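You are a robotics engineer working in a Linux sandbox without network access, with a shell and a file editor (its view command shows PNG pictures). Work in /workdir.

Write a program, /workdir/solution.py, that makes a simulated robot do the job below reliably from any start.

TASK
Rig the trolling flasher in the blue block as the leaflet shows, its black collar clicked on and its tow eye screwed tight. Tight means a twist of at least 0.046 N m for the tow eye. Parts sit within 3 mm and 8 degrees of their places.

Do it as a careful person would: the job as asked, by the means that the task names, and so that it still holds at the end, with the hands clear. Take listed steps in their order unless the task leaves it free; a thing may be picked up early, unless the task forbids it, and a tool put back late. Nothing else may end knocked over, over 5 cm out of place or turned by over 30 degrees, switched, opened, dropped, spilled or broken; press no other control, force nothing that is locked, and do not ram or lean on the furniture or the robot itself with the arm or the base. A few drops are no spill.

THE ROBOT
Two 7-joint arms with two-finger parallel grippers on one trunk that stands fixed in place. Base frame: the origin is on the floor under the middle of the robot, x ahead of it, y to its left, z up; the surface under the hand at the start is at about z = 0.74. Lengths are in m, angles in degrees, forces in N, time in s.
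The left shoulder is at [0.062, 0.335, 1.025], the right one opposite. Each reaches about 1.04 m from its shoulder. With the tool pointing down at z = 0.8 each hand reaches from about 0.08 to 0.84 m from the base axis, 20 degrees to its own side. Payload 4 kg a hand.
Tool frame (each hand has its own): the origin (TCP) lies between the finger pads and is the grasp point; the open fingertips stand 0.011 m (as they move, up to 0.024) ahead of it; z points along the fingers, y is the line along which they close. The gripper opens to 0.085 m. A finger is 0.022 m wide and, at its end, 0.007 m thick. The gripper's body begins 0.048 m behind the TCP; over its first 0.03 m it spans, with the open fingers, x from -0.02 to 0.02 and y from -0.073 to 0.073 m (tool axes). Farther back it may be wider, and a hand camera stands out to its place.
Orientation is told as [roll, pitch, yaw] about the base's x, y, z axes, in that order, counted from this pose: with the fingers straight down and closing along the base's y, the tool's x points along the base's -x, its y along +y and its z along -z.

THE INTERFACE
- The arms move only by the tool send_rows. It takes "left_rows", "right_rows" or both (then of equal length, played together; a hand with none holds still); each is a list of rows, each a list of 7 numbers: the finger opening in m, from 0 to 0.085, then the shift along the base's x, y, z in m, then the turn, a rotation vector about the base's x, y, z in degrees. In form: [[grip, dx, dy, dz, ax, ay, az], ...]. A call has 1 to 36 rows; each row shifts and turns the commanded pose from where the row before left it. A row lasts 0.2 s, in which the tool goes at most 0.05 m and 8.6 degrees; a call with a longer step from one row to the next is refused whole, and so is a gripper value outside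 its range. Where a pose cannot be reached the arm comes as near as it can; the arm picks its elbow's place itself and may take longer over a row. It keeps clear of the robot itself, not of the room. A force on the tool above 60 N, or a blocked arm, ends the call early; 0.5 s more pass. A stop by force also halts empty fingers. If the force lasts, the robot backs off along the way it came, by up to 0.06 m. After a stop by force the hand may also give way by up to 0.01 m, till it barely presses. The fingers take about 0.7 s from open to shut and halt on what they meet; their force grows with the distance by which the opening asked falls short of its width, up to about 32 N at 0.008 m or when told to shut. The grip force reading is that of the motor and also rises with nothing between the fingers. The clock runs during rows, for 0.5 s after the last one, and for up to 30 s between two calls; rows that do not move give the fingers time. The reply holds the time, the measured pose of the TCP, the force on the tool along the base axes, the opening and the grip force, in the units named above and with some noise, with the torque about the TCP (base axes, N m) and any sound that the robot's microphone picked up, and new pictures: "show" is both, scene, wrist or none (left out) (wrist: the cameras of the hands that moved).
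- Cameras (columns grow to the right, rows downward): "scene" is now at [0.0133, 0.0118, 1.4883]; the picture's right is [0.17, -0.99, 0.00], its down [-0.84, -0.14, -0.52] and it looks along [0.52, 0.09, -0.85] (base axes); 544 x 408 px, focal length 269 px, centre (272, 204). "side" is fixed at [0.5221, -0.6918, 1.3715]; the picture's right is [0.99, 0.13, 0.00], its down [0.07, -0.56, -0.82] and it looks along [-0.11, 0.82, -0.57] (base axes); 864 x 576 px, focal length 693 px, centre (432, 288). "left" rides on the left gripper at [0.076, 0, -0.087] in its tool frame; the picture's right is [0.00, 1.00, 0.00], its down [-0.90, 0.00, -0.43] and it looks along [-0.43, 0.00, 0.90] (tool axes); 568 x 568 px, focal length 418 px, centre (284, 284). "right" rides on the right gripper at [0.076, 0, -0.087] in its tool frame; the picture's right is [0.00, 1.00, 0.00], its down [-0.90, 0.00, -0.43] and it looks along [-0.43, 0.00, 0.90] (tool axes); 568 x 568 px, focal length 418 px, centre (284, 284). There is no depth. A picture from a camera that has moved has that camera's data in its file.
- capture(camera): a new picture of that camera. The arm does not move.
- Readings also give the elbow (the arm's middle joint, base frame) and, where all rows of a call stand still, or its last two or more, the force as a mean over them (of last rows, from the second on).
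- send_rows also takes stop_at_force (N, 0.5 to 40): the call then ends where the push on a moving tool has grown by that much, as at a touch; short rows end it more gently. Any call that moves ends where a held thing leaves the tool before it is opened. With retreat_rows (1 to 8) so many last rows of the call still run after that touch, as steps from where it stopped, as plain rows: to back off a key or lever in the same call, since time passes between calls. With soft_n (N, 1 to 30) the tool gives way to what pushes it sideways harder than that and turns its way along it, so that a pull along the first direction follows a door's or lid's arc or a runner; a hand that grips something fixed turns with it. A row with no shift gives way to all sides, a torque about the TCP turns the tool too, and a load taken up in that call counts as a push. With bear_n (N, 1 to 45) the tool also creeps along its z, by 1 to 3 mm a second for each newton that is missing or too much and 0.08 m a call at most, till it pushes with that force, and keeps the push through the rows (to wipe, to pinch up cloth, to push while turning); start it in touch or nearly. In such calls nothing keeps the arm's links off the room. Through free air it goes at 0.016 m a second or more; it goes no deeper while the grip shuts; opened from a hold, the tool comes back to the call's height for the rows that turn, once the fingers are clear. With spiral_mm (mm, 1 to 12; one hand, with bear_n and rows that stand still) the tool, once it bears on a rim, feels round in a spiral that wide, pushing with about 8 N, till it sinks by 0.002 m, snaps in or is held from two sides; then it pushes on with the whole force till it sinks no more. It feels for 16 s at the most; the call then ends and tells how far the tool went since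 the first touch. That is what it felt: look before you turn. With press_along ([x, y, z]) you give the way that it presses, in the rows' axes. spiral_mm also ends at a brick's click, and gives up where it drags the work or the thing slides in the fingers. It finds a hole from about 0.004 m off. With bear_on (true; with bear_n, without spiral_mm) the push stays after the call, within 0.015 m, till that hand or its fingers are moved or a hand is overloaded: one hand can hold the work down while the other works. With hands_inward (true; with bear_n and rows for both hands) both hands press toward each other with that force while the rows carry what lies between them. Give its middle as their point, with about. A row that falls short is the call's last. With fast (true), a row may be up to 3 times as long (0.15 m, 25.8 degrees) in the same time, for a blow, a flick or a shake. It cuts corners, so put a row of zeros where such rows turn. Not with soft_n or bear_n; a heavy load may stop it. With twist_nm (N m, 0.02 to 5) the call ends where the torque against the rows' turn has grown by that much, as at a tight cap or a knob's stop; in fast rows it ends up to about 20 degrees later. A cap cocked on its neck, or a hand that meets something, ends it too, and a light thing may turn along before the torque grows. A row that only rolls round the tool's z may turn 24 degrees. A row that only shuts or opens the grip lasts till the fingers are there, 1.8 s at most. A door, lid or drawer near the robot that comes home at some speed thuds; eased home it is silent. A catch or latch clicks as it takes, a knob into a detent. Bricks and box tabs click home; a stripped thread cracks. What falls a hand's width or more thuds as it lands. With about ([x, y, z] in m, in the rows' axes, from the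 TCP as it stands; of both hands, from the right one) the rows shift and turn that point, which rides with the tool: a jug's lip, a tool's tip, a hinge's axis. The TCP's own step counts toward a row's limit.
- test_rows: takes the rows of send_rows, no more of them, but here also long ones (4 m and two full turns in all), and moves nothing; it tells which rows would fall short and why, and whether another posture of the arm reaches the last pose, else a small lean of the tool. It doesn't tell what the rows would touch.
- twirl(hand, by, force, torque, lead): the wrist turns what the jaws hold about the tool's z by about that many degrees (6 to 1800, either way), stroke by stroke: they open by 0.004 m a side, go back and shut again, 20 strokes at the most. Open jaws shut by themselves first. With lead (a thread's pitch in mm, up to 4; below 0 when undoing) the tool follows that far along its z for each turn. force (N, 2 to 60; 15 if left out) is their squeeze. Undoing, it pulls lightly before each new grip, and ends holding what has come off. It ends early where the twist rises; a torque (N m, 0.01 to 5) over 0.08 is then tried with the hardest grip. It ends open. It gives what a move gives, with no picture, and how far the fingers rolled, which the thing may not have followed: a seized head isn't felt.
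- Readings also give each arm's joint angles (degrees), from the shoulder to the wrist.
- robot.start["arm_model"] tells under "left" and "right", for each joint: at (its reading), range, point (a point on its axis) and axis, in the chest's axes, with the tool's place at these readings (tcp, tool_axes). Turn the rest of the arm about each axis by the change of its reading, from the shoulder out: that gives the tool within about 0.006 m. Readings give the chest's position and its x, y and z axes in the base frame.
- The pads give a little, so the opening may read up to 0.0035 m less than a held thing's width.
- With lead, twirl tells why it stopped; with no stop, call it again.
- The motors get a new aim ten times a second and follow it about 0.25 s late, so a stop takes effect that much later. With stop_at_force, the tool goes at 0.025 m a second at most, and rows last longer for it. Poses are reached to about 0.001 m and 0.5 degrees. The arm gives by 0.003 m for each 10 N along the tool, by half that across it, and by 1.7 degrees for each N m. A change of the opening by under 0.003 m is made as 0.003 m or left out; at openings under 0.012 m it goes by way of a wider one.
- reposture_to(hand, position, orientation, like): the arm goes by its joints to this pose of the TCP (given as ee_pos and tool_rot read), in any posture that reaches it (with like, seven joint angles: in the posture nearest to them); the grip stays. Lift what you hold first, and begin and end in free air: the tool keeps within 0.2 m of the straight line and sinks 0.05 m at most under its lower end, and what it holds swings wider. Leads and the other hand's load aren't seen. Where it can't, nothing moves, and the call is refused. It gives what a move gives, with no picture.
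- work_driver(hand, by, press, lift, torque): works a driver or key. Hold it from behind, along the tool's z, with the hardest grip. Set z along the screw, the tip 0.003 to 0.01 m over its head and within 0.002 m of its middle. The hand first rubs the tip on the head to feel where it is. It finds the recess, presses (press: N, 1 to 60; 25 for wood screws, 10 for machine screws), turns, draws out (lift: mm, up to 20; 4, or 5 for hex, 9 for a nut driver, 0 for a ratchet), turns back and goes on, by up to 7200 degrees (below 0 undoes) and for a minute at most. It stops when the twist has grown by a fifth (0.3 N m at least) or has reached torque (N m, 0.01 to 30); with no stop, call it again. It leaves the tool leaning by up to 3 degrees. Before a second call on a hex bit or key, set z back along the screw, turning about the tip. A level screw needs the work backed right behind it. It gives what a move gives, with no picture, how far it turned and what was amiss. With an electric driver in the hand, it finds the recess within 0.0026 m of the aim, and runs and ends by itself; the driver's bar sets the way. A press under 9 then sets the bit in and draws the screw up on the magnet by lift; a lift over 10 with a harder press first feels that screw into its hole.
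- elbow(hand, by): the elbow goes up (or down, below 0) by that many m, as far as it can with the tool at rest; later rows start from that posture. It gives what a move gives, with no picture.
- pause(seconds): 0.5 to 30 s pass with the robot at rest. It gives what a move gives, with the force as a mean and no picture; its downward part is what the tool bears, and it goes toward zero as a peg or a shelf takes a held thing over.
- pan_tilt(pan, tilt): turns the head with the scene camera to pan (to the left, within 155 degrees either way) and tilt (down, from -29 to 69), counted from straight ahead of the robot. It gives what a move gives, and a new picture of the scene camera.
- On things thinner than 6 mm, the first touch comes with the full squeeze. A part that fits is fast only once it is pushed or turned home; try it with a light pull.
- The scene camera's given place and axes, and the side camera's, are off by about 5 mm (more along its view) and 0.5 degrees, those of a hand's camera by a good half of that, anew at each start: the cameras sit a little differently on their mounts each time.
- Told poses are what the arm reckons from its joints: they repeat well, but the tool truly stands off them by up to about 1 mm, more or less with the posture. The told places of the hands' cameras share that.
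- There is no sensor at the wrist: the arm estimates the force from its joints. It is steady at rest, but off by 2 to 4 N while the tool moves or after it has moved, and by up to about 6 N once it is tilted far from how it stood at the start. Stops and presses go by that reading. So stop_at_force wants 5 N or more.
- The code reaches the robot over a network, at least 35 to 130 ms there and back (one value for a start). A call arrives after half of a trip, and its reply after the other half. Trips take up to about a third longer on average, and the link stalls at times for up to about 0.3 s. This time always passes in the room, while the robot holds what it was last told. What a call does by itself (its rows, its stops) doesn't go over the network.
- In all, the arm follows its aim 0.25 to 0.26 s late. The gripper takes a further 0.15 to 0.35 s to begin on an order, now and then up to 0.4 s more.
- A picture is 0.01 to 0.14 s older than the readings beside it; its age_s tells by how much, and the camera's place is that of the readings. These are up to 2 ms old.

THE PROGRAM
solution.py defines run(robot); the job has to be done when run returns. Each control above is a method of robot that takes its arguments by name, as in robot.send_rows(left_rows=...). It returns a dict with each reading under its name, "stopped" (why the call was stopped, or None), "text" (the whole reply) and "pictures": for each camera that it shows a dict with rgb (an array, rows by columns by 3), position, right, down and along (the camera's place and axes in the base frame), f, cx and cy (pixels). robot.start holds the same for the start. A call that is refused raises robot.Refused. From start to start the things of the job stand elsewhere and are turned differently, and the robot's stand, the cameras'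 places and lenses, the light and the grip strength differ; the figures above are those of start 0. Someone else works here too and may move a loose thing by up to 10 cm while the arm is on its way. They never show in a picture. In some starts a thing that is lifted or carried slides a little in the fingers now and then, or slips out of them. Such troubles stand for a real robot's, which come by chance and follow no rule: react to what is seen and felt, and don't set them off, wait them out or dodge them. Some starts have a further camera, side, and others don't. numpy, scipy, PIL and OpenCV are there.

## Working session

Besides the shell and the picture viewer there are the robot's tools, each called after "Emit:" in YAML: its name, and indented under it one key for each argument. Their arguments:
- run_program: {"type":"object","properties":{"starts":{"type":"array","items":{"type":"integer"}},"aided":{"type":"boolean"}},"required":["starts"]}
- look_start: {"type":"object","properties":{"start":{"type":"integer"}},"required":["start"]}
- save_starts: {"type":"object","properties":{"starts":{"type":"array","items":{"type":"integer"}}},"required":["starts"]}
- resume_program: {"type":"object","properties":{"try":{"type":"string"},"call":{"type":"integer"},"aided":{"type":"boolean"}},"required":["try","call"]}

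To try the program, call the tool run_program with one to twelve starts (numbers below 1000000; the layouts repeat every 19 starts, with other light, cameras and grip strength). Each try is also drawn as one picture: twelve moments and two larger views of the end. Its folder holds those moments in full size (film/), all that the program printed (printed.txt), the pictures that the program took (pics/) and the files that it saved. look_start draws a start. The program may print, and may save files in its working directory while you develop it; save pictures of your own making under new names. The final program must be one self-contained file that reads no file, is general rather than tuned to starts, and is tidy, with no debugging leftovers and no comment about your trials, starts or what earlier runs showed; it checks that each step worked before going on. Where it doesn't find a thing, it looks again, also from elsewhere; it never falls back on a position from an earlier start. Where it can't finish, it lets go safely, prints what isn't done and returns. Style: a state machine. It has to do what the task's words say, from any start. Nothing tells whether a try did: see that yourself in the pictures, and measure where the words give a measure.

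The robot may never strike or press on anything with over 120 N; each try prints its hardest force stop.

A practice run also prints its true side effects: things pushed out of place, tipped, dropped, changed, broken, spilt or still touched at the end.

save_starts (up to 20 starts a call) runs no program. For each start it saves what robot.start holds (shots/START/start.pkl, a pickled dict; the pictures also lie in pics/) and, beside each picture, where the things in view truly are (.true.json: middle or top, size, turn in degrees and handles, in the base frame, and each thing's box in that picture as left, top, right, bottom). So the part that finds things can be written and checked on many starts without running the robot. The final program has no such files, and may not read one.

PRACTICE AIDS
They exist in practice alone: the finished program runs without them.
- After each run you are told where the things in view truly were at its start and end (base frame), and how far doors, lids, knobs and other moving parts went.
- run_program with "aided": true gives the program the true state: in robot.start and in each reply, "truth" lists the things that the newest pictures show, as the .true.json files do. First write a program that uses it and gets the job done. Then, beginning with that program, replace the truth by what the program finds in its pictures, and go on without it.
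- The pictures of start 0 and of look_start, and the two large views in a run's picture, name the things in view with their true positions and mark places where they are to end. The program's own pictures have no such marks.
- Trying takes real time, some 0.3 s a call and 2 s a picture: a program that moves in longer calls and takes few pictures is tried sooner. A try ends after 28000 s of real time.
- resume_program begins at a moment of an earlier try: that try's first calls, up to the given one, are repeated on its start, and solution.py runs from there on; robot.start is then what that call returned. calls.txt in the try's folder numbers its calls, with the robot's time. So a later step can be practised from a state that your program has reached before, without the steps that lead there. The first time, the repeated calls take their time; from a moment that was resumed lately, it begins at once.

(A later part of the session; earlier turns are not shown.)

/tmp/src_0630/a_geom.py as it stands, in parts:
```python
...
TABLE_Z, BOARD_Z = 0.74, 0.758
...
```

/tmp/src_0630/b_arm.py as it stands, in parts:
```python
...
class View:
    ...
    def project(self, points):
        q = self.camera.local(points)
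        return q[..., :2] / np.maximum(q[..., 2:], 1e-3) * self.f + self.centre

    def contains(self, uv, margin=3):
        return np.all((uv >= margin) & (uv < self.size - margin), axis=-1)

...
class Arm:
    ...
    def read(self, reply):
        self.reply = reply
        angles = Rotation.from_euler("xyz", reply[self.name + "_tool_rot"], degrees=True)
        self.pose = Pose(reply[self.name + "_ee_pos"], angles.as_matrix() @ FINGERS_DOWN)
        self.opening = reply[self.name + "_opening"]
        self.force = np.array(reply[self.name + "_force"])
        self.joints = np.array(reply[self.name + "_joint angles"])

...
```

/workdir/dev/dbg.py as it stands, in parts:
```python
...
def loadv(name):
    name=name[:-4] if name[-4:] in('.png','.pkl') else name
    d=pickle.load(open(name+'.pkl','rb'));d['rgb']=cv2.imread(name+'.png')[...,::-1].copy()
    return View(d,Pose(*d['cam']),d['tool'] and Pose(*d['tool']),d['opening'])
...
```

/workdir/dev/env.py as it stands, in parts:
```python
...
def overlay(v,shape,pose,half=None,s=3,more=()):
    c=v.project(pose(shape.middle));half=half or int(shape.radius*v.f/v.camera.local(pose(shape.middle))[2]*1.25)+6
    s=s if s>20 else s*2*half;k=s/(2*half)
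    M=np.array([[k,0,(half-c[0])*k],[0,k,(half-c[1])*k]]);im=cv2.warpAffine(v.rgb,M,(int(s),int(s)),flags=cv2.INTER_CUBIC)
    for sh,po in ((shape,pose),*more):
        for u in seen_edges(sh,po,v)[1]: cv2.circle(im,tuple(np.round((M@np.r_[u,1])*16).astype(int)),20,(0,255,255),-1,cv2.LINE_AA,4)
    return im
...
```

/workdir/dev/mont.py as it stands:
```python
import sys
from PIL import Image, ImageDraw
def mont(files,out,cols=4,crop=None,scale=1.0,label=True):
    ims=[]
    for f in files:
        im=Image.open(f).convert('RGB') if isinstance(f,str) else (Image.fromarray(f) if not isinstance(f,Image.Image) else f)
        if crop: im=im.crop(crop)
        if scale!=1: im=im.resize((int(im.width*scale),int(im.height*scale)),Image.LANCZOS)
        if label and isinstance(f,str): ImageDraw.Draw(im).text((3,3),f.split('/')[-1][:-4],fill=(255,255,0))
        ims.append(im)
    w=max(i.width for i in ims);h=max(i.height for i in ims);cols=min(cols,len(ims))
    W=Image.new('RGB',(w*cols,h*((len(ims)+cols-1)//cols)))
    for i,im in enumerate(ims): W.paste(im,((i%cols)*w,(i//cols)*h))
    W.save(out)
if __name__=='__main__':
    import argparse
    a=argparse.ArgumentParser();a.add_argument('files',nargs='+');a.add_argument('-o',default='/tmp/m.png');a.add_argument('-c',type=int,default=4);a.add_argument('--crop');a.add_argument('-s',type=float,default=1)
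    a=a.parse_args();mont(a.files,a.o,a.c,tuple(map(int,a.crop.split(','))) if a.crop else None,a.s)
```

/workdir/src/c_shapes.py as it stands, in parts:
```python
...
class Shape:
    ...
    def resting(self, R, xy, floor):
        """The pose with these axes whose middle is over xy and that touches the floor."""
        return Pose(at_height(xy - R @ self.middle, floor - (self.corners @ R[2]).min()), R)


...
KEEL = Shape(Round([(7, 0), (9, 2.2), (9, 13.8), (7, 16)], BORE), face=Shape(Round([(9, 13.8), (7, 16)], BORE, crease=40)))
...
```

```bash
cd /workdir; for s in 70 74; do echo == $s; grep -a "survey" runs/023_start$s/log.txt | cut -c1-170; done; cat dev/dbg.py
```

```text
== 70
== ck 0 survey 0 None t 0.0
#001 survey leaflet [0.5948 0.0813 0.7405] lean 0.0 yaw -7.9  share 0.459 
#002 survey block [ 0.4247 -0.0399  0.7602] lean 0.0 yaw 90.1  share 0.760 
#003 survey leaf hood [ 0.3773 -0.3798  0.7719] lean 0.0 yaw -3.2  share 0.874 
#004 survey leaf carrier [0.4235 0.1071 0.7863] lean 0.0 yaw 10.2  share 0.804 
#005 survey red bead [0.279  0.2566 0.7639] lean 0.0 yaw 0.0  share 0.763 
#006 survey red bead [ 0.5215 -0.1196  0.7635] lean 0.0 yaw 0.0  share 0.754 
#007 survey green bead [0.3533 0.2076 0.7638] lean 0.0 yaw 0.0  share 0.814 
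#008 survey green bead [ 0.5026 -0.0757  0.764 ] lean 0.0 yaw 0.0  share 0.829 
#009 survey disc star [0.4399 0.2499 0.778 ] lean 0.0 yaw 0.3  share 0.722 
#010 survey shaft [0.3491 0.0388 0.773 ] lean 90.0 yaw 61.5  share 0.729 
#011 survey star bush [0.3165 0.3044 0.763 ] lean 0.0 yaw -0.6  share 0.800 
#012 survey collar [0.3666 0.3235 0.7631] lean 0.0 yaw 0.0  share 0.767 
#013 survey keel weight [ 0.4746 -0.1631  0.7654] lean 0.0 yaw 0.0  share 0.415 
#014 survey core tube [ 0.4748 -0.1648  0.7703] lean 0.0 yaw 0.0  share 0.810 
#015 survey leaf [ 0.4593 -0.314   0.8331] lean 0.0 yaw 0.9  share 0.711 
#016 survey leaf [ 0.4602 -0.2247  0.8338] lean 0.0 yaw -2.2  share 0.759 
#017 survey leaf [ 0.4595 -0.2706  0.8347] lean 0.0 yaw -0.6  share 0.713 
#018 survey leaf [ 0.4596 -0.3601  0.8351] lean 0.0 yaw -0.9  share 0.775 
#019 survey tow eye [ 0.3342 -0.2432  0.7642] lean 90.4 yaw 4.1  share 0.800 
#020 survey nose cone [ 0.2894 -0.2596  0.7614] lean 0.0 yaw 0.0  share 0.837 
#021 survey leaflet [0.5948 0.0794 0.7379] lean 0.0 yaw -8.0  share 0.488 
#022 survey block [ 0.4248 -0.038   0.7568] lean 0.0 yaw 90.1  share 0.733 
#023 survey leaf hood [ 0.3774 -0.3799  0.7718] lean 0.0 yaw -0.5  share 0.866 
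#024 survey leaf carrier [0.4235 0.107  0.7863] lean 0.0 yaw 10.2  share 0.800 
#025 survey red bead [0.2783 0.2564 0.7631] lean 0.0 yaw -0.0  share 0.756 
#026 survey red bead [ 0.5216 -0.1198  0.7638] lean 0.0 yaw -0.4  share 0.754 
#027 survey green bead [0.3534 0.2076 0.7636] lean 0.0 yaw -0.0  share 0.851 
#028 survey green bead [ 0.5026 -0.0759  0.7642] lean 0.0 yaw -0.2  share 0.824 
#029 survey disc star [0.4397 0.2499 0.7774] lean 0.0 yaw 0.1  share 0.725 
#030 survey shaft [0.349  0.0388 0.7726] lean 90.0 yaw 54.5  share 0.746 
#031 survey star bush [0.3164 0.3042 0.7628] lean 0.0 yaw -4.8  share 0.825 
#032 survey collar [0.3665 0.3235 0.7626] lean 0.0 yaw 0.0  share 0.783 
#033 survey keel weight [ 0.4745 -0.1633  0.766 ] lean 0.0 yaw -0.1  share 0.425 
#034 survey core tube [ 0.4749 -0.1647  0.7703] lean 0.0 yaw 0.0  share 0.803 
#035 survey leaf [ 0.4597 -0.3602  0.8353] lean 0.0 yaw -0.6  share 0.775 
#036 survey leaf [ 0.4598 -0.3152  0.8354] lean 0.0 yaw -3.0  share 0.733 
#037 survey leaf [ 0.4603 -0.2247  0.8337] lean 0.0 yaw -2.3  share 0.739 
#038 survey leaf [ 0.46   -0.2702  0.8342] lean 0.0 yaw -2.0  share 0.693 
#039 survey tow eye [ 0.3345 -0.2434  0.7642] lean 89.4 yaw 3.8  share 0.775 
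#040 survey nose cone [ 0.2895 -0.2598  0.7615] lean 0.0 yaw -0.1  share 0.787 
== 74
== ck 0 survey 0 None t 0.0
#001 survey leaflet [0.6644 0.0197 0.7412] lean 0.0 yaw 6.1  share 0.662 
#002 survey block [0.4744 0.0095 0.7594] lean 0.0 yaw 89.2  share 0.764 
#003 survey leaf hood [ 0.3344 -0.3262  0.7729] lean 0.0 yaw -4.4  share 0.843 
#004 survey leaf carrier [0.2892 0.2298 0.7848] lean 0.0 yaw -0.5  share 0.819 
#005 survey red bead [0.3993 0.346  0.7626] lean 0.0 yaw -0.2  share 0.788 
#006 survey red bead [ 0.5553 -0.2214  0.7637] lean 0.0 yaw -0.2  share 0.816 
#007 survey green bead [0.3101 0.1597 0.763 ] lean 0.0 yaw -0.2  share 0.868 
#008 survey green bead [0.5612 0.0044 0.7631] lean 0.0 yaw -0.2  share 0.788 
#009 survey disc star [0.4905 0.2999 0.7768] lean 0.0 yaw 0.1  share 0.759 
#010 survey shaft [0.399  0.0887 0.7716] lean 90.0 yaw 33.6  share 0.675 
#011 survey star bush [0.2888 0.0153 0.7635] lean 0.0 yaw -5.5  share 0.795 
#012 survey collar [0.4737 0.1745 0.7623] lean 0.0 yaw -0.2  share 0.714 
#013 survey keel weight [ 0.5247 -0.1147  0.7651] lean 0.0 yaw -0.2  share 0.446 
#014 survey core tube [ 0.5235 -0.1158  0.7707] lean 0.0 yaw -0.2  share 0.784 
#015 survey leaf [ 0.5087 -0.3108  0.8351] lean 0.0 yaw -1.5  share 0.758 
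#016 survey leaf [ 0.5087 -0.2209  0.8355] lean 0.0 yaw -0.5  share 0.727 
#017 survey leaf [ 0.5088 -0.1757  0.835 ] lean 0.0 yaw -1.2  share 0.726 
#018 survey leaf [ 0.5081 -0.2651  0.8344] lean 0.0 yaw -4.8  share 0.713 
#019 survey tow eye [ 0.5501 -0.0738  0.7642] lean 87.1 yaw -170.3  share 0.747 
#020 survey nose cone [ 0.3388 -0.2103  0.7627] lean 0.0 yaw -0.2  share 0.812 
#021 survey leaflet [0.6646 0.0196 0.7412] lean 0.0 yaw 6.1  share 0.663 
#022 survey block [0.4747 0.0093 0.7594] lean 0.0 yaw 89.4  share 0.751 
#023 survey leaf hood [ 0.3347 -0.326   0.7732] lean 0.0 yaw -2.8  share 0.853 
#024 survey leaf carrier [0.289  0.2298 0.7845] lean 0.0 yaw -0.5  share 0.819 
#025 survey red bead [ 0.5554 -0.2214  0.7637] lean 0.0 yaw -0.2  share 0.810 
#026 survey red bead [0.3992 0.3459 0.7625] lean 0.0 yaw -0.2  share 0.748 
#027 survey green bead [0.31   0.1597 0.763 ] lean 0.0 yaw -0.2  share 0.849 
#028 survey green bead [0.5615 0.0043 0.763 ] lean 0.0 yaw -0.2  share 0.781 
#029 survey disc star [0.4905 0.2999 0.7769] lean 0.0 yaw 0.0  share 0.751 
#030 survey shaft [0.399  0.0887 0.7717] lean 90.0 yaw 35.8  share 0.675 
#031 survey star bush [0.289  0.0154 0.7637] lean 0.0 yaw -2.7  share 0.782 
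#032 survey collar [0.4739 0.1746 0.7622] lean 0.0 yaw -0.2  share 0.705 
#033 survey keel weight [ 0.5246 -0.1157  0.7653] lean 0.0 yaw -0.3  share 0.434 
#034 survey core tube [ 0.5237 -0.1157  0.7708] lean 0.0 yaw -2.7  share 0.780 
#035 survey leaf [ 0.5087 -0.3107  0.8355] lean 0.0 yaw -1.2  share 0.766 
#036 survey leaf [ 0.5089 -0.2207  0.8354] lean 0.0 yaw -1.6  share 0.717 
#037 survey leaf [ 0.5091 -0.1755  0.8348] lean 0.0 yaw -1.9  share 0.713 
#038 survey leaf [ 0.5081 -0.2655  0.8345] lean 0.0 yaw -3.4  share 0.688 
#039 survey tow eye [ 0.5507 -0.0738  0.765 ] lean 89.0 yaw -167.1  share 0.736 
#040 survey nose cone [ 0.3389 -0.2102  0.7629] lean 0.0 yaw -0.5  share 0.794 


# ---- development helpers
import pickle, os, io
np.set_printoptions(precision=4,suppress=True,linewidth=160)
def say(*a):
    print(*a,file=open('log.txt','a'))
def keep(view,name):
    cv2.imwrite(name+'.png',view.rgb[...,::-1])
    pickle.dump(dict(f=view.f,cx=view.centre[0]+.5,cy=view.centre[1]+.5,cam=(view.camera.p,view.camera.R),tool=None if view.tool is None else (view.tool.p,view.tool.R),opening=view.opening),open(name+'.pkl','wb'))
def loadv(name):
    name=name[:-4] if name[-4:] in('.png','.pkl') else name
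    d=pickle.load(open(name+'.pkl','rb'));d['rgb']=cv2.imread(name+'.png')[...,::-1].copy()
    return View(d,Pose(*d['cam']),d['tool'] and Pose(*d['tool']),d['opening'])
_n=[0]
def note(tag,thing,prior,share,views):
    _n[0]+=1
    if thing is None:
        say('#%03d'%_n[0],tag,'NOTHING')
        for i,v in enumerate(views): keep(v,'v%03d%s_%s_nothing'%(_n[0],'abcdefghijklmnopqrstuvwxyz'[i],tag))
        return
    k=thing.kind;h=UP*k.hold
    d='' if prior is None else 'd %s rot %s'%(np.round((thing.pose(h)-prior(h))/MM,1),np.round(np.degrees(rotvec(thing.pose.R@prior.R.T)),1))
    say('#%03d'%_n[0],tag,k.name,np.round(thing.pose(h),4),'lean %.1f yaw %.1f'%(lean(thing.pose.axis),thing.pose.yaw),d,'share %.3f'%share,truth_of(tag,thing))
    for i,v in enumerate(views):
        name='v%03d%s_%s_%s'%(_n[0],'abcdefghijklmnopqrstuvwxyz'[i],tag.replace(' ',''),k.name.replace(' ',''))
        keep(v,name);pickle.dump((k.name,thing.pose.p,thing.pose.R,None if prior is None else (prior.p,prior.R)),open(name+'.fit','wb'))
_T={}
_NAMES={'green rig bead':'green bead','red rig bead':'red bead','rotor leaf':'leaf','flasher shaft':'shaft','star collar':'collar'}
def truth_of(tag,thing):
    try:
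        pose=_T['arm'].pose@thing.pose if tag in('held','slid') else thing.pose
        name='shaft' if thing.kind.name=='rod' else thing.kind.name
        m=pose(KINDS[name].shape.middle)
        c=[t for t in _T.get('truth') or [] if _NAMES.get(t['name'],t['name'])==name and 'centre' in t]
        if not c or tag=='survey': return ''
        t=min(c,key=lambda t:norm(m-t['centre']))
        return 'TRUE err %s tilt %s yaw %s'%(np.round((m-t['centre'])/MM,1),t.get('tilt'),t.get('yaw'))
    except Exception as e: return repr(e)
def log(a,tag='',tgt=None):
    r=a.reply;n=a.name;_T['arm']=a
    say('   ',tag,n[0],'t',r['t'],np.round(a.pose.p,4),np.round(hand_angles(a.pose.R)).astype(int),'F',r[n+'_force'],'o',r[n+'_opening'],'' if tgt is None else np.round((a.pose.p-tgt.p)*1000,1),(r.get('stopped') or '')[:40],extra(r))
def extra(r):
    return ' | '.join(l for l in r.get('text','').splitlines() if not l.startswith(('t:','left_','right_','chest','head pan','stopped','hardest')) and 'joints allow' not in l)[:200]
class Counted:
    def __init__(s,robot,n=0): s._r=robot;s.n=n;s.start=robot.start;s.Refused=robot.Refused
    def __getattr__(s,k):
        f=getattr(s._r,k)
        def g(**kw):
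            try: r=f(**kw)
            except s.Refused as e:
                say('    [REFUSED %s]'%k,str(e)[:300],{a:np.round(b,2).tolist() if isinstance(b,list) else b for a,b in kw.items() if 'rows' not in a});raise
            s.n+=1
            if r.get('pictures') and r.get('truth'):
                _T['truth']=r['truth'];pickle.dump((s.n,r.get('t'),r['truth']),open('truth.log','ab'))
            if k in('send_rows','reposture_to','elbow','twirl'):
                pickle.dump((s.n,k,kw,{a:b for a,b in r.items() if a not in('pictures','truth')}),open('moves.log','ab'))
                if r['stopped'] and 'as much as was asked' not in r['stopped']: say('    [STOP %d]'%s.n,r['stopped'][:200],r['left_elbow'],r['right_elbow'])
                if 'heard' in r['text']: say('    [%d t=%s]'%(s.n,r['t']),[l for l in r['text'].splitlines() if 'heard' in l])
            return r
        return g
_SHAPES=lambda:{**{k:v for k,v in globals().items() if isinstance(v,Shape)},**{'stand%d'%i:v for i,v in enumerate(STANDS.values())}}
class _P(pickle.Pickler):
    def persistent_id(s,o):
        if isinstance(o,Counted): return ('robot',)
        if isinstance(o,Kind) and o.name in KINDS: return ('kind',o.name)
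        if isinstance(o,Shape):
            for k,v in _SHAPES().items():
                if v is o: return ('s',k)
        if isinstance(o,type) and globals().get(o.__name__) is o: return ('g',o.__name__)
def checkpoint(job,state):
    if state is None: return
    job._state=state.__name__;job._n=_n[0]
    for a in job.arms: a.reply={k:v for k,v in a.reply.items() if k not in('pictures','truth','arm_model')}
    _P(open('ck_%04d.st'%job.robot.n,'wb')).dump(job)
    say('== ck',job.robot.n,state.__name__,len(job.rig),job.part and job.part.kind.name,'t',max(a.reply['t'] for a in job.arms))
    if len(job.rig)>=UNTIL: raise SystemExit
def load_state(path,robot):
    class U(pickle.Unpickler):
        def persistent_load(s,i): return robot if i[0]=='robot' else KINDS[i[1]] if i[0]=='kind' else _SHAPES()[i[1]] if i[0]=='s' else globals()[i[1]]
    job=U(open(path,'rb')).load();_n[0]=job._n
    return job,getattr(job,job._state)
UNTIL=99
```

```bash
cd /workdir; cat src/e2_survey.py; cat src/d_world.py
```

```text
# ---------------------------------------------------------------- finding things

def tints(rgb):
    """Log ratios of red to green and of green to blue, and log brightness."""
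    r, g, b = np.moveaxis(np.log(np.asarray(rgb, np.float32) + 6), -1, 0)
    return np.stack([r - g, g - b, (r + g + b) / 3], -1)


def fixed_view(picture):
    return View(picture, Pose(picture["position"], np.array([picture[axis] for axis in ("right", "down", "along")]).T))


def find_board(view):
    """Roughly where the board lies: the patch of its size that is warmest against what is round it."""
    cell = 0.005
    x, y = np.mgrid[0:1.1:cell, -0.9:0.9:cell]
    uv = view.project(np.dstack([x, y, np.full_like(x, BOARD_Z)]))
    tint = tints(sample(view.rgb, uv))
    warmth = tint[..., 0] + tint[..., 1]
    seen = view.contains(uv)
    warmth = np.clip(warmth - np.median(warmth[seen]), -0.25, 0.35) * seen
    size = tuple(np.round(BOARD.corners.max(0)[1::-1] * 2 / cell).astype(int))
    wider = (size[0] + 12, size[1] + 12)
    best = (-np.inf, None)
    for yaw in range(-20, 21, 2):
        to_grid = cv2.getRotationMatrix2D((x.shape[1] / 2, x.shape[0] / 2), yaw, 1)
        turned = cv2.warpAffine(warmth, to_grid, x.shape[::-1], flags=cv2.WARP_INVERSE_MAP)
        merit = 2 * cv2.boxFilter(turned, -1, size, normalize=False) - cv2.boxFilter(turned, -1, wider, normalize=False)
        row, column = np.unravel_index(merit.argmax(), merit.shape)
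        if merit.max() > best[0]:
            column, row = to_grid @ [column, row, 1]
            best = merit.max(), Pose([x[0, 0] + row * cell, y[0, 0] + column * cell, BOARD_Z], spin(yaw))
    return best[1]


HUES = {"wood": (0.0, 0.0, 0.035, 0.04), "brown": (0.15, 0.05, 0.07, 0.08), "table": (-0.32, -0.18, 0.04, 0.04),
        "grey": (-0.12, -0.22, 0.055, 0.07), "blue": (-0.29, -0.43, 0.045, 0.05), "orange": (0.53, 0.3, 0.11, 0.25),
        "red": (1.0, -0.08, 0.25, 0.12), "green": (-0.62, 0.6, 0.17, 0.22), "brass": (0.03, 0.55, 0.09, 0.22)}


def colour_maps(view, board):
    """How likely each pixel has each colour. Hues are means and spreads of the tints, counted from the board's."""
    tint = tints(cv2.GaussianBlur(view.rgb, (0, 0), 0.6))
    on_board = (BOARD.draw(view, board) > 0) & (view.covered == 0)
    a, b, light = np.moveaxis(tint - np.median(tint[on_board] if on_board.any() else tint[0], axis=0), -1, 0)
    odds = {name: (1 + (((a - a0) / da) ** 2 + ((b - b0) / db) ** 2) / 8) ** -5 / np.sqrt(da * db)
            for name, (a0, b0, da, db) in HUES.items()}
    total = sum(odds.values())
    maps = {name: (each / total).astype(np.float32) for name, each in odds.items()}
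    blurred_rim = cv2.morphologyEx(BOARD.draw(view, board), cv2.MORPH_GRADIENT, np.ones((3, 3))) > 0
    maps["grey"][blurred_rim] *= 0.5
    maps["white"] = maps["grey"] * np.clip((light + 0.7) / 0.3, 0, 1)
    maps["black"] = maps["grey"] * np.clip((-0.3 - light) / 0.3, 0, 1)
    maps["paper"] = (1 - maps["table"]) * (view.hit(np.dstack(np.meshgrid(*map(np.arange, view.size))), BOARD_Z)[..., 0] > board.p[0] + 0.155)
    maps["foreign"] = 1 - maps["wood"] - maps["brown"] - maps["table"] - maps["blue"]
    return maps


def some(points, count):
    return points[np.random.default_rng(0).permutation(len(points))[:count]]


def probes(shape, R):
    """Points of a shape that has these axes, and points just outside its plan; from the floor under its middle."""
    pose = shape.resting(R, np.zeros(3), 0.0)
    face = shape.showing(R)
    cloud = pose(face.cloud)
    size = int(shape.radius / MM) + 8
    plan = np.zeros((2 * size, 2 * size), np.uint8)
    for piece in face.pieces:
        piece.draw(plan, lambda points: ((pose @ piece.place)(points)[:, 1::-1] / MM + size).astype(np.float32))
    gap = cv2.distanceTransform(1 - plan, cv2.DIST_L2, 5)
    around = (np.argwhere(abs(gap - 3) < 0.5) - size) * MM
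    around = some(around, 80)
    nearest = norm(around[:, None] - cloud[:, :2]).argmin(1)
    depth = cv2.distanceTransform(plan, cv2.DIST_L2, 5)
    inner = []
    for piece in face.pieces:
        points = (pose @ piece.place)(piece.cloud())
        depths = depth[tuple(np.round(points[:, :2] / MM + size).astype(int).T)]
        inner.append(points[depths >= min(2, depths.max() / 2)])
    return some(np.concatenate(inner), 80), np.c_[around, cloud[nearest, 2]], cloud


class Search:
    """Looks for things in some pictures, over a patch of the bench that is cut into cells."""

    LAYER, LAYERS = 4 * MM, 27

    def __init__(self, bench, views, middle, half, cell, misleading=()):
        self.bench, self.views, self.cell = bench, [copy.copy(view) for view in views], cell
        self.misleading = misleading
        self.maps = [colour_maps(view, bench.board) for view in views]
        for view in self.views:
            view.bench = bench
        self.corner, self.counts = middle[:2] - half, (2 * np.broadcast_to(half, 2) / cell).astype(int)
        self.spots = np.c_[self.corner + cell * np.argwhere(np.ones(self.counts)), np.zeros(self.counts.prod())]
        self.floor = np.where(bench.inset(self.spots) > 2 * MM, BOARD_Z, TABLE_Z).reshape(self.counts)

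    def explain(self, *bodies):
        """Takes the pixels of known things out of the search."""
        for view, body in itertools.product(self.views, bodies):
            if view.camera.local(body.pose(body.shape.corners))[:, 2].min() > 0.01:
                view.covered = view.covered | cv2.dilate(body.shape.draw(view, body.pose), np.ones((5, 5), np.uint8))

    def explain_room(self):
        """Takes wide grey or blue areas beside the board out of the search."""
        for view, maps in zip(self.views, self.maps):
            size = int(0.032 * view.f / (view.camera.p[2] - TABLE_Z)) | 1
            beside = (maps["grey"] + maps["blue"] > 0.5) & (BOARD.draw(view, self.bench.board) == 0)
            wide = cv2.blur(beside.astype(np.float32), (size, size)) > 0.9
            view.covered = view.covered | cv2.dilate(wide.astype(np.uint8), np.ones((size + 4, size + 4), np.uint8))

    def volume(self, colour):
        """For each cell at each height, how much the pictures agree that it has a colour."""
        sums = np.zeros((self.LAYERS, *self.counts, 2), np.float32)
        for view, maps in zip(self.views, self.maps):
            seen = np.dstack([maps[colour], np.ones_like(maps[colour])]) * (view.covered == 0)[..., None]
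            lens = np.array([[view.f, 0, view.centre[0]], [0, view.f, view.centre[1]], [0, 0, 1]]) @ view.camera.R.T
            beside = seen * (1 - BOARD.draw(view, self.bench.board))[..., None]
            for k, z in enumerate(TABLE_Z + self.LAYER * np.arange(self.LAYERS)):
                origin = at_height(self.corner, z) - view.camera.p
                sums[k] += cv2.warpPerspective(seen if z > BOARD_Z - 3 * MM else beside, lens @ np.c_[[0, self.cell, 0], [self.cell, 0, 0], origin],
                                               self.counts[::-1].tolist(), flags=cv2.WARP_INVERSE_MAP | cv2.INTER_LINEAR)
        return sums[..., 0] / (sums[..., 1] + 0.15)

    def cells(self, spots, points):
        index = np.round((spots[:, None, :2] + points[:, :2] - self.corner) / self.cell).astype(int)
        return np.clip(index[..., 0], 0, self.counts[0] - 1), np.clip(index[..., 1], 0, self.counts[1] - 1)

    def read(self, volume, spots, heights, points):
        layer = np.round((heights[:, None] + points[:, 2] - TABLE_Z) / self.LAYER).astype(int)
        return volume[(np.clip(layer, 0, self.LAYERS - 1), *self.cells(spots, points))]

    def best_place(self, kind, way, spots, inside, outside):
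        """Where a part that lies in a certain way agrees best with the colours: the merit and the pose."""
        inner, around, cloud = probes(kind.shape, way.R)
        low = np.r_[some(cloud[cloud[:, 2] < BOARD_Z - TABLE_Z], 150), np.zeros((1, 3))]

        def ground(spots):
            return self.bench.floor(spots) if way.downhill is None else np.full(len(spots), TABLE_Z)

        floor = ground(spots) + way.lift
        rough = self.read(inside, spots, floor, inner[:12]).mean(1) - self.read(outside, spots, floor, around[::8]).mean(1)
        spots = spots[np.argsort(-rough)[:400]]
        for step in min(kind.shape.radius, 0.064) * np.array([1 / 8, 1 / 16, 1 / 32, 0, 0]):
            floor = (self.floor[self.cells(spots, low)] - low[:, 2]).max(1)
            steady = abs(floor - ground(spots)) < 4 * MM
            floor += way.lift
            merit = self.read(inside, spots, floor, inner).mean(1) * (1 - self.read(outside, spots, floor, around).mean(1))
            merit *= steady * self.trust(spots)
            best = merit.argmax()
            found = merit[best], kind.shape.resting(way.R, spots[best], floor[best])
            spots = spots[best] + np.mgrid[-3:4, -3:4, 0:1].reshape(3, -1).T * max(step, self.cell / 2)
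        return found

    def trust(self, spots):
        """Less for the places where a closer look has shown nothing."""
        return np.prod([1 - 0.4 * (norm((spots - place)[..., :2]) < 0.015) for place in self.misleading], axis=0)

    def guesses(self, kind, fallen):
        """For each way that a part may lie: the merit of its best place, the pose there and the odds of that way."""
        radius, inside, outside = kind.shape.radius, self.volume(kind.colour), self.volume(kind.unlike) ** 2
        layers = int((kind.shape.height + kind.perch) / self.LAYER) + 7
        near = cv2.dilate(inside[:layers].max(0), np.ones((int(min(radius, 0.04) / self.cell) | 1,) * 2)) > 0.5
        spots, found = self.spots[near.ravel()], []
        for way in fallen_ways(kind) if fallen and kind.perch else usual_ways(kind, self.bench.board):
            places = spots[self.bench.inset(spots) > 0.02] if way.lift else spots
            if way.downhill is not None:
                reach = way.downhill * radius
                places = spots[(self.bench.inset(spots + reach) < 0) & (self.bench.inset(spots - reach) > 0)]
            if len(places):
                found.append((*self.best_place(kind, way, places, inside, outside), way.odds))
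        return sorted(found, key=lambda guess: -guess[0] * guess[2])

    def agreement(self, kind, pose):
        """How well a part's outline encloses its colour, with bare ground round it."""
        shape, sums = kind.shape.showing(pose.R), np.full((2, 2), 1e-6)
        for view, maps in zip(self.views, self.maps):
            uv = view.project(pose(shape.corners))
            gap = int(min(2.5 * MM * view.f / norm(pose.p - view.camera.p), 10)) + 2
            low, high = (np.clip(corner, 0, view.size).astype(int) for corner in (uv.min(0) - gap, uv.max(0) + gap + 1))
            if np.all(high > low):
                crop, blank = np.s_[low[1]:high[1], low[0]:high[0]], np.zeros((high - low)[::-1], np.uint8)
                inside, free = shape.draw(view, pose, blank.copy(), low), view.covered[crop] == 0
                if pose(shape.corners)[:, 2].min() < BOARD_Z - 0.008 and self.bench.inset(pose(shape.middle)) < 0:
                    free &= BOARD.draw(view, self.bench.board, blank, low) == 0
                away = cv2.distanceTransform(1 - inside, cv2.DIST_L2, 3)
                for k, (zone, likely) in enumerate(((away == 0, maps[kind.colour][crop]),
                                                    ((away > 1) & (away <= gap), 1 - maps[kind.unlike][crop] ** 2))):
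                    sums[k] += likely[zone & free].sum(), (zone & free).sum()
        return np.prod(sums[:, 0] / (sums[:, 1] + 3))

    def rate(self, kind, pose, odds=1.0, loose=False):
        """Fits a guess to the pictures; gives how well it then agrees with them, and its pose.

        A part that is level is kept so, unless it is let loose.
        """
        close = self.cell < 1.5 * MM
        level = not loose and (abs(pose.R[2]).max() if kind.perch else abs(pose.axis[2])) > 0.999
        if kind.shape is SHAFT:
            pose = best_move(SHAFT, pose, self.views, shifts(pose.axis * 0.025, np.cross(UP, pose.axis) * 0.002))
        elif close and kind.shape.radius > 0.02:
            pose = best_move(kind.shape, pose, self.views, shifts(*LEVEL * 0.004))
        shift = np.array([2, 2, 3 if kind.perch and not level else 1]) * MM
        for _ in range(2 if kind.perch and not level else 1):
            pose, share = fit(kind.shape.showing(pose.R), pose, self.views, shift, [0.01, 0.01, 5] if level else 6,
                              (9, 6, 4, 2, 2) if close else (4, 3, 2, 2))
        return odds * self.trust(pose(kind.shape.middle)) * np.sqrt(share * self.agreement(kind, pose)), pose

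    def find(self, kind, fallen=False, known=()):
        """The most likely part of a kind, which may still be at a known pose; and how well it fits the pictures."""
        guesses = self.guesses(kind, fallen)
        count = 60 if self.cell < 1.5 * MM else 30 if fallen else 8
        tries = [(pose, odds) for k, (merit, pose, odds) in enumerate(guesses)
                 if merit > 0.6 * guesses[0][0] and (k < count or odds == 1 and k < 3 * count)]
        rated = [self.rate(kind, *each) for each in tries + [(pose, 0.95) for pose in known]]
        if not rated:
            return None, 0.0
        quality, pose = max(rated, key=lambda each: each[0])
        if fallen and kind.shape is SHAFT:
            quality, pose = max((self.rate(kind, end @ Pose(R=spin(roll))) for end in (pose, reversed_pose(SHAFT, pose))
                                 for roll in (0, 45, 90, 135)), key=lambda each: each[0])
        elif fallen:
            quality, pose = max((quality, pose), self.rate(kind, pose, 0.9, loose=True), key=lambda each: each[0])
        return Thing(kind, pose, fallen), quality


# A way to lie: the part's axes, how likely that is, how high something holds it up, and where it leans off the board.
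Way = collections.namedtuple("Way", "R odds lift downhill", defaults=(1, 0.0, None))


def usual_ways(kind, board):
    """The ways a part may be found: on its stand if it has one, else on its foot, on its side or leaning."""
    shape = kind.shape
    if shape is SHAFT:
        return [Way(spin(board.yaw + yaw) @ pitch(90), lift=kind.perch) for yaw in range(0, 360, 90)]
    yaws = {STAR: range(0, 90, 6), CARRIER: range(0, 90, 9), EYE: range(0, 180, 45), BLOCK: (0, 90),
            LEAFLET: range(-30, 31, 2)}.get(shape, (0,))
    upright = [spin(board.yaw + yaw) for yaw in yaws]
    ways = [Way(R, lift=kind.perch) for R in upright]
    if shape not in (STAR, BLOCK, LEAF, LEAFLET):
        rolls = {EYE: {90: 0.99, 45: 0.9, 135: 0.9, 0: 0.9}, CARRIER: {45: 0.9}}.get(shape, {0: 0.9})
        step = 5 if shape is TUBE else 15
        for yaw, roll in itertools.product(range(0, 180 if kind.reversible else 360, step), rolls):
            ways.append(Way(spin(yaw) @ pitch(kind.lying) @ spin(roll), rolls[roll]))
    if shape in (CARRIER, HOOD, COLLAR):
        for side, angle, R in itertools.product(board.yaw + np.arange(0, 360, 90), (15, 25, 35), upright):
            ways.append(Way(tipped(side, angle) @ R, 0.95, downhill=heading(side)))
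    return ways


def fallen_ways(kind):
    """The ways a part that belongs on a stand may lie once it has been dropped."""
    if kind.shape is SHAFT:
        return [Way(spin(yaw) @ pitch(angle), lift=lift * MM)
                for yaw in range(0, 360, 2) for angle, lift in ((90, 0), (90, 8), (90, 22), (83, 0), (97, 0))]
    if kind.shape is STAR:
        ways = [Way(spin(yaw), lift=lift) for yaw in range(0, 90, 6) for lift in (0, kind.perch)]
        return ways + [Way(tipped(side, angle) @ spin(yaw), 0.9, lift * MM) for yaw in range(0, 90, 10)
                       for side in range(0, 360, 45) for angle, lift in ((12, 0), (24, 0), (15, 10))]
    ways = [Way(spin(yaw) @ pitch(90) @ spin(roll), odds, lift * MM) for yaw in range(0, 180, 9)
            for roll, lift, odds in ((90, 0, 1), (90, 21, 0.9), (0, 0, 0.9), (30, 0, 0.9), (60, 0, 0.9), (120, 0, 0.9), (150, 0, 0.9))]
    return ways + [Way(spin(yaw) @ pitch(angle) @ spin(90), 0.9) for yaw in range(0, 360, 12) for angle in (75, 55, 30)]


def fit_fallen_shaft(prior, views):
    """Measures a shaft that has been dropped; its tab tells how it is rolled."""
    spot = UP * KINDS["shaft"].hold
    pose = best_move(SHAFT, prior, views, shifts(prior.axis * 0.015, np.cross(UP, prior.axis) * 0.004))
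    pose = fit(SHAFT, pose, views, 0.003, 2, pivot=spot)[0]
    rolls = [fit(TAB, pose @ Pose(R=spin(roll)), views, 0.0007, 4, (4, 3, 2, 2)) for roll in range(0, 180, 15)]
    tab = max(rolls, key=lambda each: each[1])[0]
    return fit(SHAFT, Pose(tab.p, swing(tab.axis, pose.axis) @ tab.R), views, 0.001, 1, (3, 2, 2), pivot=spot)


def presence(thing, view, board):
    """How plainly a picture shows a thing at its pose, by its edges and its colour."""
    shape = thing.shape.showing(thing.pose.R)
    pose, share = fit(shape, thing.pose, [view], [0.0007, 0.0007, 0.001], [1, 1, 4])
    inside = (shape.draw(view, pose) > 0) & (view.covered == 0)
    return share * colour_maps(view, board)[thing.kind.colour][inside].sum() / (inside.sum() + 1)


def read_leaf(pose, views):
    """Turns a leaf's frame so that x is toward its smooth edge and y is its printed face.

    That face has a stripe along the smooth edge; from the other face the jagged edge looks rough.
    """
    angles, radii = np.radians(np.linspace(-32, 32, 130)), 59.4 - np.array([[-0.5], [0.5], [3.6], [8]])
    stripe, rough = np.zeros(2), np.zeros(2)
    for k, side in enumerate((1, -1)):
        points = pose(np.dstack([side * (radii * np.cos(angles) - 43.9), 0 * radii * angles, 40 + radii * np.sin(angles)]) * MM)
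        red = np.concatenate([np.log(sample(view.rgb, view.project(points))[..., 0] + 6.0) for view in views], axis=1)
        stripe[k], rough[k] = np.median(red[3] - red[2]), np.median(abs(red[:2, 4:] - red[:2, :-4]).max(0))
    printed = stripe.max() > 0.25
    x = np.array([1, -1])[stripe.argmax() if printed else rough.argmin()]
    y = np.sign(pose.local(views[0].camera.p)[1]) * (1 if printed else -1)
    return pose @ Pose(LEAF.middle, np.diag([x, y, x * y])) @ Pose(-LEAF.middle)


# ---------------------------------------------------------------- the kit and the bench

WALLS = np.array([0.42, 0.57])  # how far behind and left of the board's middle the arms may go
THREAD_TILT = 52


class Kind:
    """A sort of part. It is gripped where it is width wide, at height hold; the pads reach dip below that.

    On the shaft it sinks over the part below and takes up rise. Let go with a lean under rock, it falls on its foot;
    knocked over, it leans by lying. Its stand holds it at height perch over the board. A fit of sure finds it.
    """

    def __init__(self, name, shape, colour, width=0, hold=0, dip=0, rise=None, sink=0, spins=range(0, 360, 15),
                 tilt=THREAD_TILT, rock=24, lying=90, perch=0, sure=0.45):
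        self.name, self.shape, self.colour, self.spins, self.tilt = name, shape, colour, spins, tilt
        self.width, self.hold, self.dip, self.sink, self.perch = np.array([width, hold, dip, sink, perch]) * MM
        self.rise = shape.height - self.sink if rise is None else rise * MM
        self.rock, self.lying, self.sure = rock, lying, sure
        self.unlike = colour if colour in ("red", "green", "orange", "blue") else "foreign"
        self.reversible = shape in (BEAD, KEEL, COLLAR, TUBE)


# In the order in which they are looked for: the plainest first.
KINDS = {kind.name: kind for kind in [
    Kind("leaflet", LEAFLET, "paper", sure=0.3),
    Kind("block", BLOCK, "blue"),
    Kind("leaf hood", HOOD, "orange", 15.6, 14.5, 4.6, sink=5.4, rock=42),
    Kind("leaf carrier", CARRIER, "orange", 15, 28, 6, rock=40),
    Kind("red bead", BEAD, "red", 13, 5, 4.3),
    Kind("green bead", BEAD, "green", 13, 5, 4.3, sure=0.57),
    Kind("disc star", STAR, "grey", 61, 0.6, 6, rise=1.2, spins=(0, 90, 180, 270), perch=21),
    Kind("shaft", SHAFT, "grey", 4, 46, 11, tilt=58, rock=0, perch=8.3),
    Kind("star bush", BUSH, "white", 26, 4.5, 3.7, rise=8.2, rock=40, lying=121),
    Kind("collar", COLLAR, "black", 26, 4.2, 3.2, rise=8.4, rock=42),
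    Kind("keel weight", KEEL, "grey", 18, 8, 7),
    Kind("core tube", TUBE, "white", 11, 12, 9, rock=6),
    Kind("leaf", LEAF, "grey", 1.2, 70, 8, rise=0, spins=(0,), tilt=-8, perch=6, sure=0.32),
    Kind("tow eye", EYE, "brass", 12.8, 7, 4, tilt=0),
    Kind("nose cone", CONE, "grey", 20, 3.6, 2.9, rock=34, lying=116)]}


class Body:
    def __init__(self, shape, pose):
        self.shape, self.pose = shape, pose

    @property
    def middle(self):
        return self.pose(self.shape.middle)

    @property
    def cloud(self):
        return self.pose(self.shape.cloud)


class Thing(Body):
    def __init__(self, kind, pose, fallen=False):
        super().__init__(kind.shape, pose)
        self.kind, self.fallen, self.slot, self.measured = kind, fallen, None, False

    @property
    def perched(self):
        return self.kind.perch > 0 and not self.fallen

    @property
    def stands(self):
        return self.shape is SHAFT or lean(self.pose.axis) < 42

    @property
    def way_off(self):
        """The direction in which the fingers come to it and lift it."""
        return self.pose.axis if lean(self.pose.axis) < 42 else UP

    @property
    def flat(self):
        """Whether it is a leaf or the star, and has fallen."""
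        return self.fallen and self.shape in (LEAF, STAR)

    def ends(self):
        """Its pose, and the one with the other end up if that is all the same."""
        return [self.pose, reversed_pose(self.shape, self.pose)][:1 + self.kind.reversible]


def reversed_pose(shape, pose):
    return pose @ Pose(UP * shape.height, np.diag([1.0, -1.0, -1.0]))


def box_gaps(boxes, points):
    """Least distance from points to boxes; below zero inside."""
    if not len(points):
        return 1.0
    q = np.maximum(boxes[:, None, 0] - points, points - boxes[:, None, 1])
    return (norm(np.maximum(q, 0)) + np.minimum(q.max(2), 0)).min()


def box_corners(boxes):
    choice = np.array([[i & 1, i & 2, i & 4] for i in range(8)]) > 0
    return np.where(choice, boxes[:, None, 1], boxes[:, None, 0]).reshape(-1, 3)


class Bench:
    """The board on the table with the fixtures, the loose parts and the rig."""

    def __init__(self, board):
        self.board, self.half = board, BOARD.corners.max(0)[:2]
        self.fixtures, self.loose, self.rig = [], [], []
        self.rim = board(Sheet(np.array([[-1, -1], [1, -1], [1, 1], [-1, 1]]) * self.half / MM).edges(None)[0])

    def inset(self, points):
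        """How far inside the board's edge points lie."""
        return (self.half - abs(self.board.local(points)[..., :2])).min(-1)

    def floor(self, points):
        return np.where(self.inset(points) > 0, BOARD_Z, TABLE_Z)

    def outward(self, point):
        """The way out over the board's nearest edge, in degrees."""
        local = self.board.local(point)[:2]
        return self.board.yaw + azimuth(local * (self.half - abs(local) <= self.inset(point)))

    def rim_near(self, thing):
        """The board's edge, where it rises above a thing's foot."""
        return self.rim if self.floor(thing.middle) < BOARD_Z else self.rim[:0]

    def forget(self, thing):
        self.loose = [each for each in self.loose if each is not thing]

    def bodies(self, *but):
        return [body for body in self.fixtures + self.loose + self.rig if body not in but]

    def cloud(self, *but):
        return np.concatenate([body.cloud for body in self.bodies(*but)])

    def room(self, tool, boxes, cloud):
        """The gap between a hand and the nearest point of a cloud, up to 50 mm."""
        corners = tool(box_corners(boxes))
        near = np.all((cloud > corners.min(0) - 0.05) & (cloud < corners.max(0) + 0.05), axis=1)
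        return min(0.05, box_gaps(boxes, tool.local(cloud[near])))

    def headroom(self, tool, boxes):
        """The gap between a hand and the board or table."""
        corners = tool(box_corners(boxes))
        return min((corners[:, 2] - self.floor(corners)).min(), self.room(tool, boxes, self.rim))


def pinch_point(width, dip, tilt, x=None):
    """The point between the pads that the lowest corner of a tilted hand passes by dip; x may set it to one side."""
    sine, cosine = np.sin(np.radians(tilt)), np.cos(np.radians(tilt))
    if x is None:
        x = -max(0.0, PAD_HALF - dip / (abs(sine) + cosine)) * np.clip(tilt / 25, -1, 1)
    back = (dip - PAD_HALF * abs(sine) - x * sine) / cosine
    return np.array([x, 0, fingertip(width) - back])


def upright_tilt(axis):
    """The tilt of the hand that stands up an axis given in the tool frame."""
    return np.degrees(np.arctan2(axis[0], -axis[2]))


def pinching(point, R, pinch):
    """The tool pose with axes R that has its pinch point at point."""
    return Pose(point - R @ pinch, R)


def swung(pose, point, degrees):
    """A pose turned about the vertical through a point."""
    return Pose(point, spin(degrees)) @ Pose(-point) @ pose


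def blend(a, b, share):
    return Pose(a.p + share * (b.p - a.p), turn(share * rotvec(b.R @ a.R.T)) @ a.R)


def spread(poses, step=0.015):
    """Poses at small steps along a path."""
    dense = []
    for a, b in zip(poses, poses[1:]):
        count = int(max(norm(b.p - a.p), 0.15 * norm(rotvec(b.R @ a.R.T))) / step) + 1
        dense += [blend(a, b, k / count) for k in range(count)]
    return dense + [poses[-1]]


def slide_path(middle, start, end, step=0.015):
    """The moves of a flat part from one turn about its middle and shift to another, at small steps."""
    count = int(max(norm(end[1] - start[1]), 0.15 * np.radians(abs(end[0] - start[0]))) / step) + 2
    return [swung(Pose(), middle, angle).shifted(shift)
            for angle, shift in zip(np.linspace(start[0], end[0], count), np.linspace(start[1], end[1], count))]


def levelled(R):
    """A flat part's axes once it has settled: the one nearest to the vertical is made plumb."""
    k = abs(R[2]).argmax()
    return swing(R[:, k], UP * np.sign(R[2, k])) @ R
```

```bash
cd /workdir; ls runs/023_start70 runs/023_start70/pics | head -80; cat dev/tsurvey.py; cat dev/show.py | head -60
```

```text
runs/023_start70:
calls.txt
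ck_0000.st
ck_0036.st
ck_0040.st
film
film.png
log.txt
moves.log
pics
printed.txt
solution.py
truth.log
v019a_survey_toweye.fit
v019a_survey_toweye.pkl
v019a_survey_toweye.png
v019b_survey_toweye.fit
v019b_survey_toweye.pkl
v019b_survey_toweye.png
v019c_survey_toweye.fit
v019c_survey_toweye.pkl
v019c_survey_toweye.png
v019d_survey_toweye.fit
v019d_survey_toweye.pkl
v019d_survey_toweye.png
v019e_survey_toweye.fit
v019e_survey_toweye.pkl
v019e_survey_toweye.png
v019f_survey_toweye.fit
v019f_survey_toweye.pkl
v019f_survey_toweye.png
v019g_survey_toweye.fit
v019g_survey_toweye.pkl
v019g_survey_toweye.png
v039a_survey_toweye.fit
v039a_survey_toweye.pkl
v039a_survey_toweye.png
v039b_survey_toweye.fit
v039b_survey_toweye.pkl
v039b_survey_toweye.png
v039c_survey_toweye.fit
v039c_survey_toweye.pkl
v039c_survey_toweye.png
v039d_survey_toweye.fit
v039d_survey_toweye.pkl
v039d_survey_toweye.png
v039e_survey_toweye.fit
v039e_survey_toweye.pkl
v039e_survey_toweye.png
v039f_survey_toweye.fit
v039f_survey_toweye.pkl
v039f_survey_toweye.png
v039g_survey_toweye.fit
v039g_survey_toweye.pkl
v039g_survey_toweye.png
v039h_survey_toweye.fit
v039h_survey_toweye.pkl
v039h_survey_toweye.png
v039i_survey_toweye.fit
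v039i_survey_toweye.pkl
v039i_survey_toweye.png
v039j_survey_toweye.fit
v039j_survey_toweye.pkl
v039j_survey_toweye.png
v039k_survey_toweye.fit
v039k_survey_toweye.pkl
v039k_survey_toweye.png
v039l_survey_toweye.fit
v039l_survey_toweye.pkl
v039l_survey_toweye.png
v039m_survey_toweye.fit
v039m_survey_toweye.pkl
v039m_survey_toweye.png
v039n_survey_toweye.fit
v039n_survey_toweye.pkl
v039n_survey_toweye.png
v039o_survey_toweye.fit
v039o_survey_toweye.pkl
v039o_survey_toweye.png
v041a_located_shaft.fit
exec(open('/workdir/dev/env.py').read())
import time
class R:
    def __init__(s,N): s.start=pickle.load(open('/workdir/shots/%d/start.pkl'%N,'rb'))
for N in map(int,sys.argv[1:]):
    t0=time.time();B,V,names,T,sc=survey_data(N);TT,S=true_things(T)
    job=Rigger(R(N));job.bench=Bench(B);out=[]
    def note(tag,th,prior,q,views):
        k=th.kind.name;tr=[t for t in TT if t.kind.name==k];e='';out.append(q)
        if tr: t=min(tr,key=lambda t:norm(t.middle-th.middle));e='%s tilt %d'%(np.round((th.middle-t.middle)/MM,1),t.tilt)
        bad=q<.45 or (tr and (norm(th.middle-t.middle)>.0035 or abs(min(lean(th.pose.axis),180-lean(th.pose.axis))-min(t.tilt,180-t.tilt))>8 or k=='shaft' and th.pose.axis[1]>0))
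        if bad: print('%-13s q %.2f'%(k,q),np.round(th.middle,3),'lean %.0f yaw %.0f'%(lean(th.pose.axis),th.pose.yaw),e)
    ok=job.find_things(V);b=job.bench
    job.robot=Counted.__new__(Counted);_P(open('/workdir/dev/bench%d.st'%N,'wb')).dump(b)
    fp=''
    if os.environ.get('FP'):
        s=Search(b,V,b.board([0.06,0,0]),np.array([.3,.56]),2*MM);s.explain(*b.bodies());s.explain_room()
        fp=' '.join('%.2f'%s.find(k)[1] for k in list(KINDS.values())[2:])
    print('==',N,ok,round(time.time()-t0),' '.join('%.2f'%q for q in out),'|',fp,flush=True)
"""show.py RUN glob... : overlays of noted fits"""
exec(open('/workdir/dev/env.py').read())
import argparse
a=argparse.ArgumentParser();a.add_argument('run');a.add_argument('pats',nargs='+');a.add_argument('-c',type=int,default=6);a.add_argument('-s',type=int,default=300);a.add_argument('-f',action='store_true');a.add_argument('-z',type=float,default=1)
a.add_argument('-n',type=int,default=99);a=a.parse_args();r,_,st=a.run.partition(':');ds=[d for x in (st.split(',') if st else ['*']) for d in sorted(glob.glob('/workdir/runs/%s_start%s'%(r.zfill(3),x)))]
fs=[f for d in ds for f in sorted({f for p in a.pats for f in glob.glob(d+'/v*%s*.fit'%p)})[:a.n]];ims=[]
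for f in fs:
    n,p,R,_=pickle.load(open(f,'rb'));v=loadv(f[:-4]);P=Pose(p,R)
    if '_held_' in f: v=v.in_hand()
    sh=Shape(Rod(150,222.5)) if n=='rod' else KINDS[n].shape
    if a.f:
        im=v.rgb.copy()
        for u in seen_edges(sh,P,v)[1]: cv2.circle(im,tuple(np.round(u*16).astype(int)),10,(0,255,255),-1,cv2.LINE_AA,4)
        im=cv2.resize(im,(a.s,a.s),interpolation=cv2.INTER_AREA)
    else:
        if n=='rod': sh.middle=UP*.21;sh.radius=.02
        im=overlay(v,sh,P,s=a.s,half=int(a.z*(min(260,sh.radius*v.f/v.camera.local(P(sh.middle))[2]*1.25)+8)))
    cv2.putText(im,f.split('_start')[1].split('/')[0]+' '+os.path.basename(f)[1:-4],(2,12),0,.42,(255,255,0),1,cv2.LINE_AA);ims.append(im)
mont(ims,'/tmp/m.png',a.c)
```

```bash
cd /workdir; python3 - <<'E'
exec(open('/workdir/dev/env.py').read())
ims=[]
for s,p in((70,[0.241,-0.06,0.766]),(74,[0.291,0.105,0.766])):
    for f in sorted(glob.glob('runs/023_start%d/v039?_survey*.png'%s)):
        v=loadv(f);P=KEEL.resting(np.eye(3),np.array(p),BOARD_Z)
        u=v.project(P(KEEL.middle))
        if v.contains(u):
            im=overlay(v,KEEL,P,s=250,half=40);x,y=u.astype(int)
            im=cv2.resize(cv2.getRectSubPix(v.rgb,(80,80),(float(x),float(y))),(250,250),interpolation=cv2.INTER_CUBIC)
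            cv2.putText(im,'%d %s'%(s,f[-23:-18]),(2,12),0,.42,(255,255,0),1,cv2.LINE_AA);ims.append(im)
mont(ims,'/tmp/m.png',6)
E
```

```text
(no output)
```

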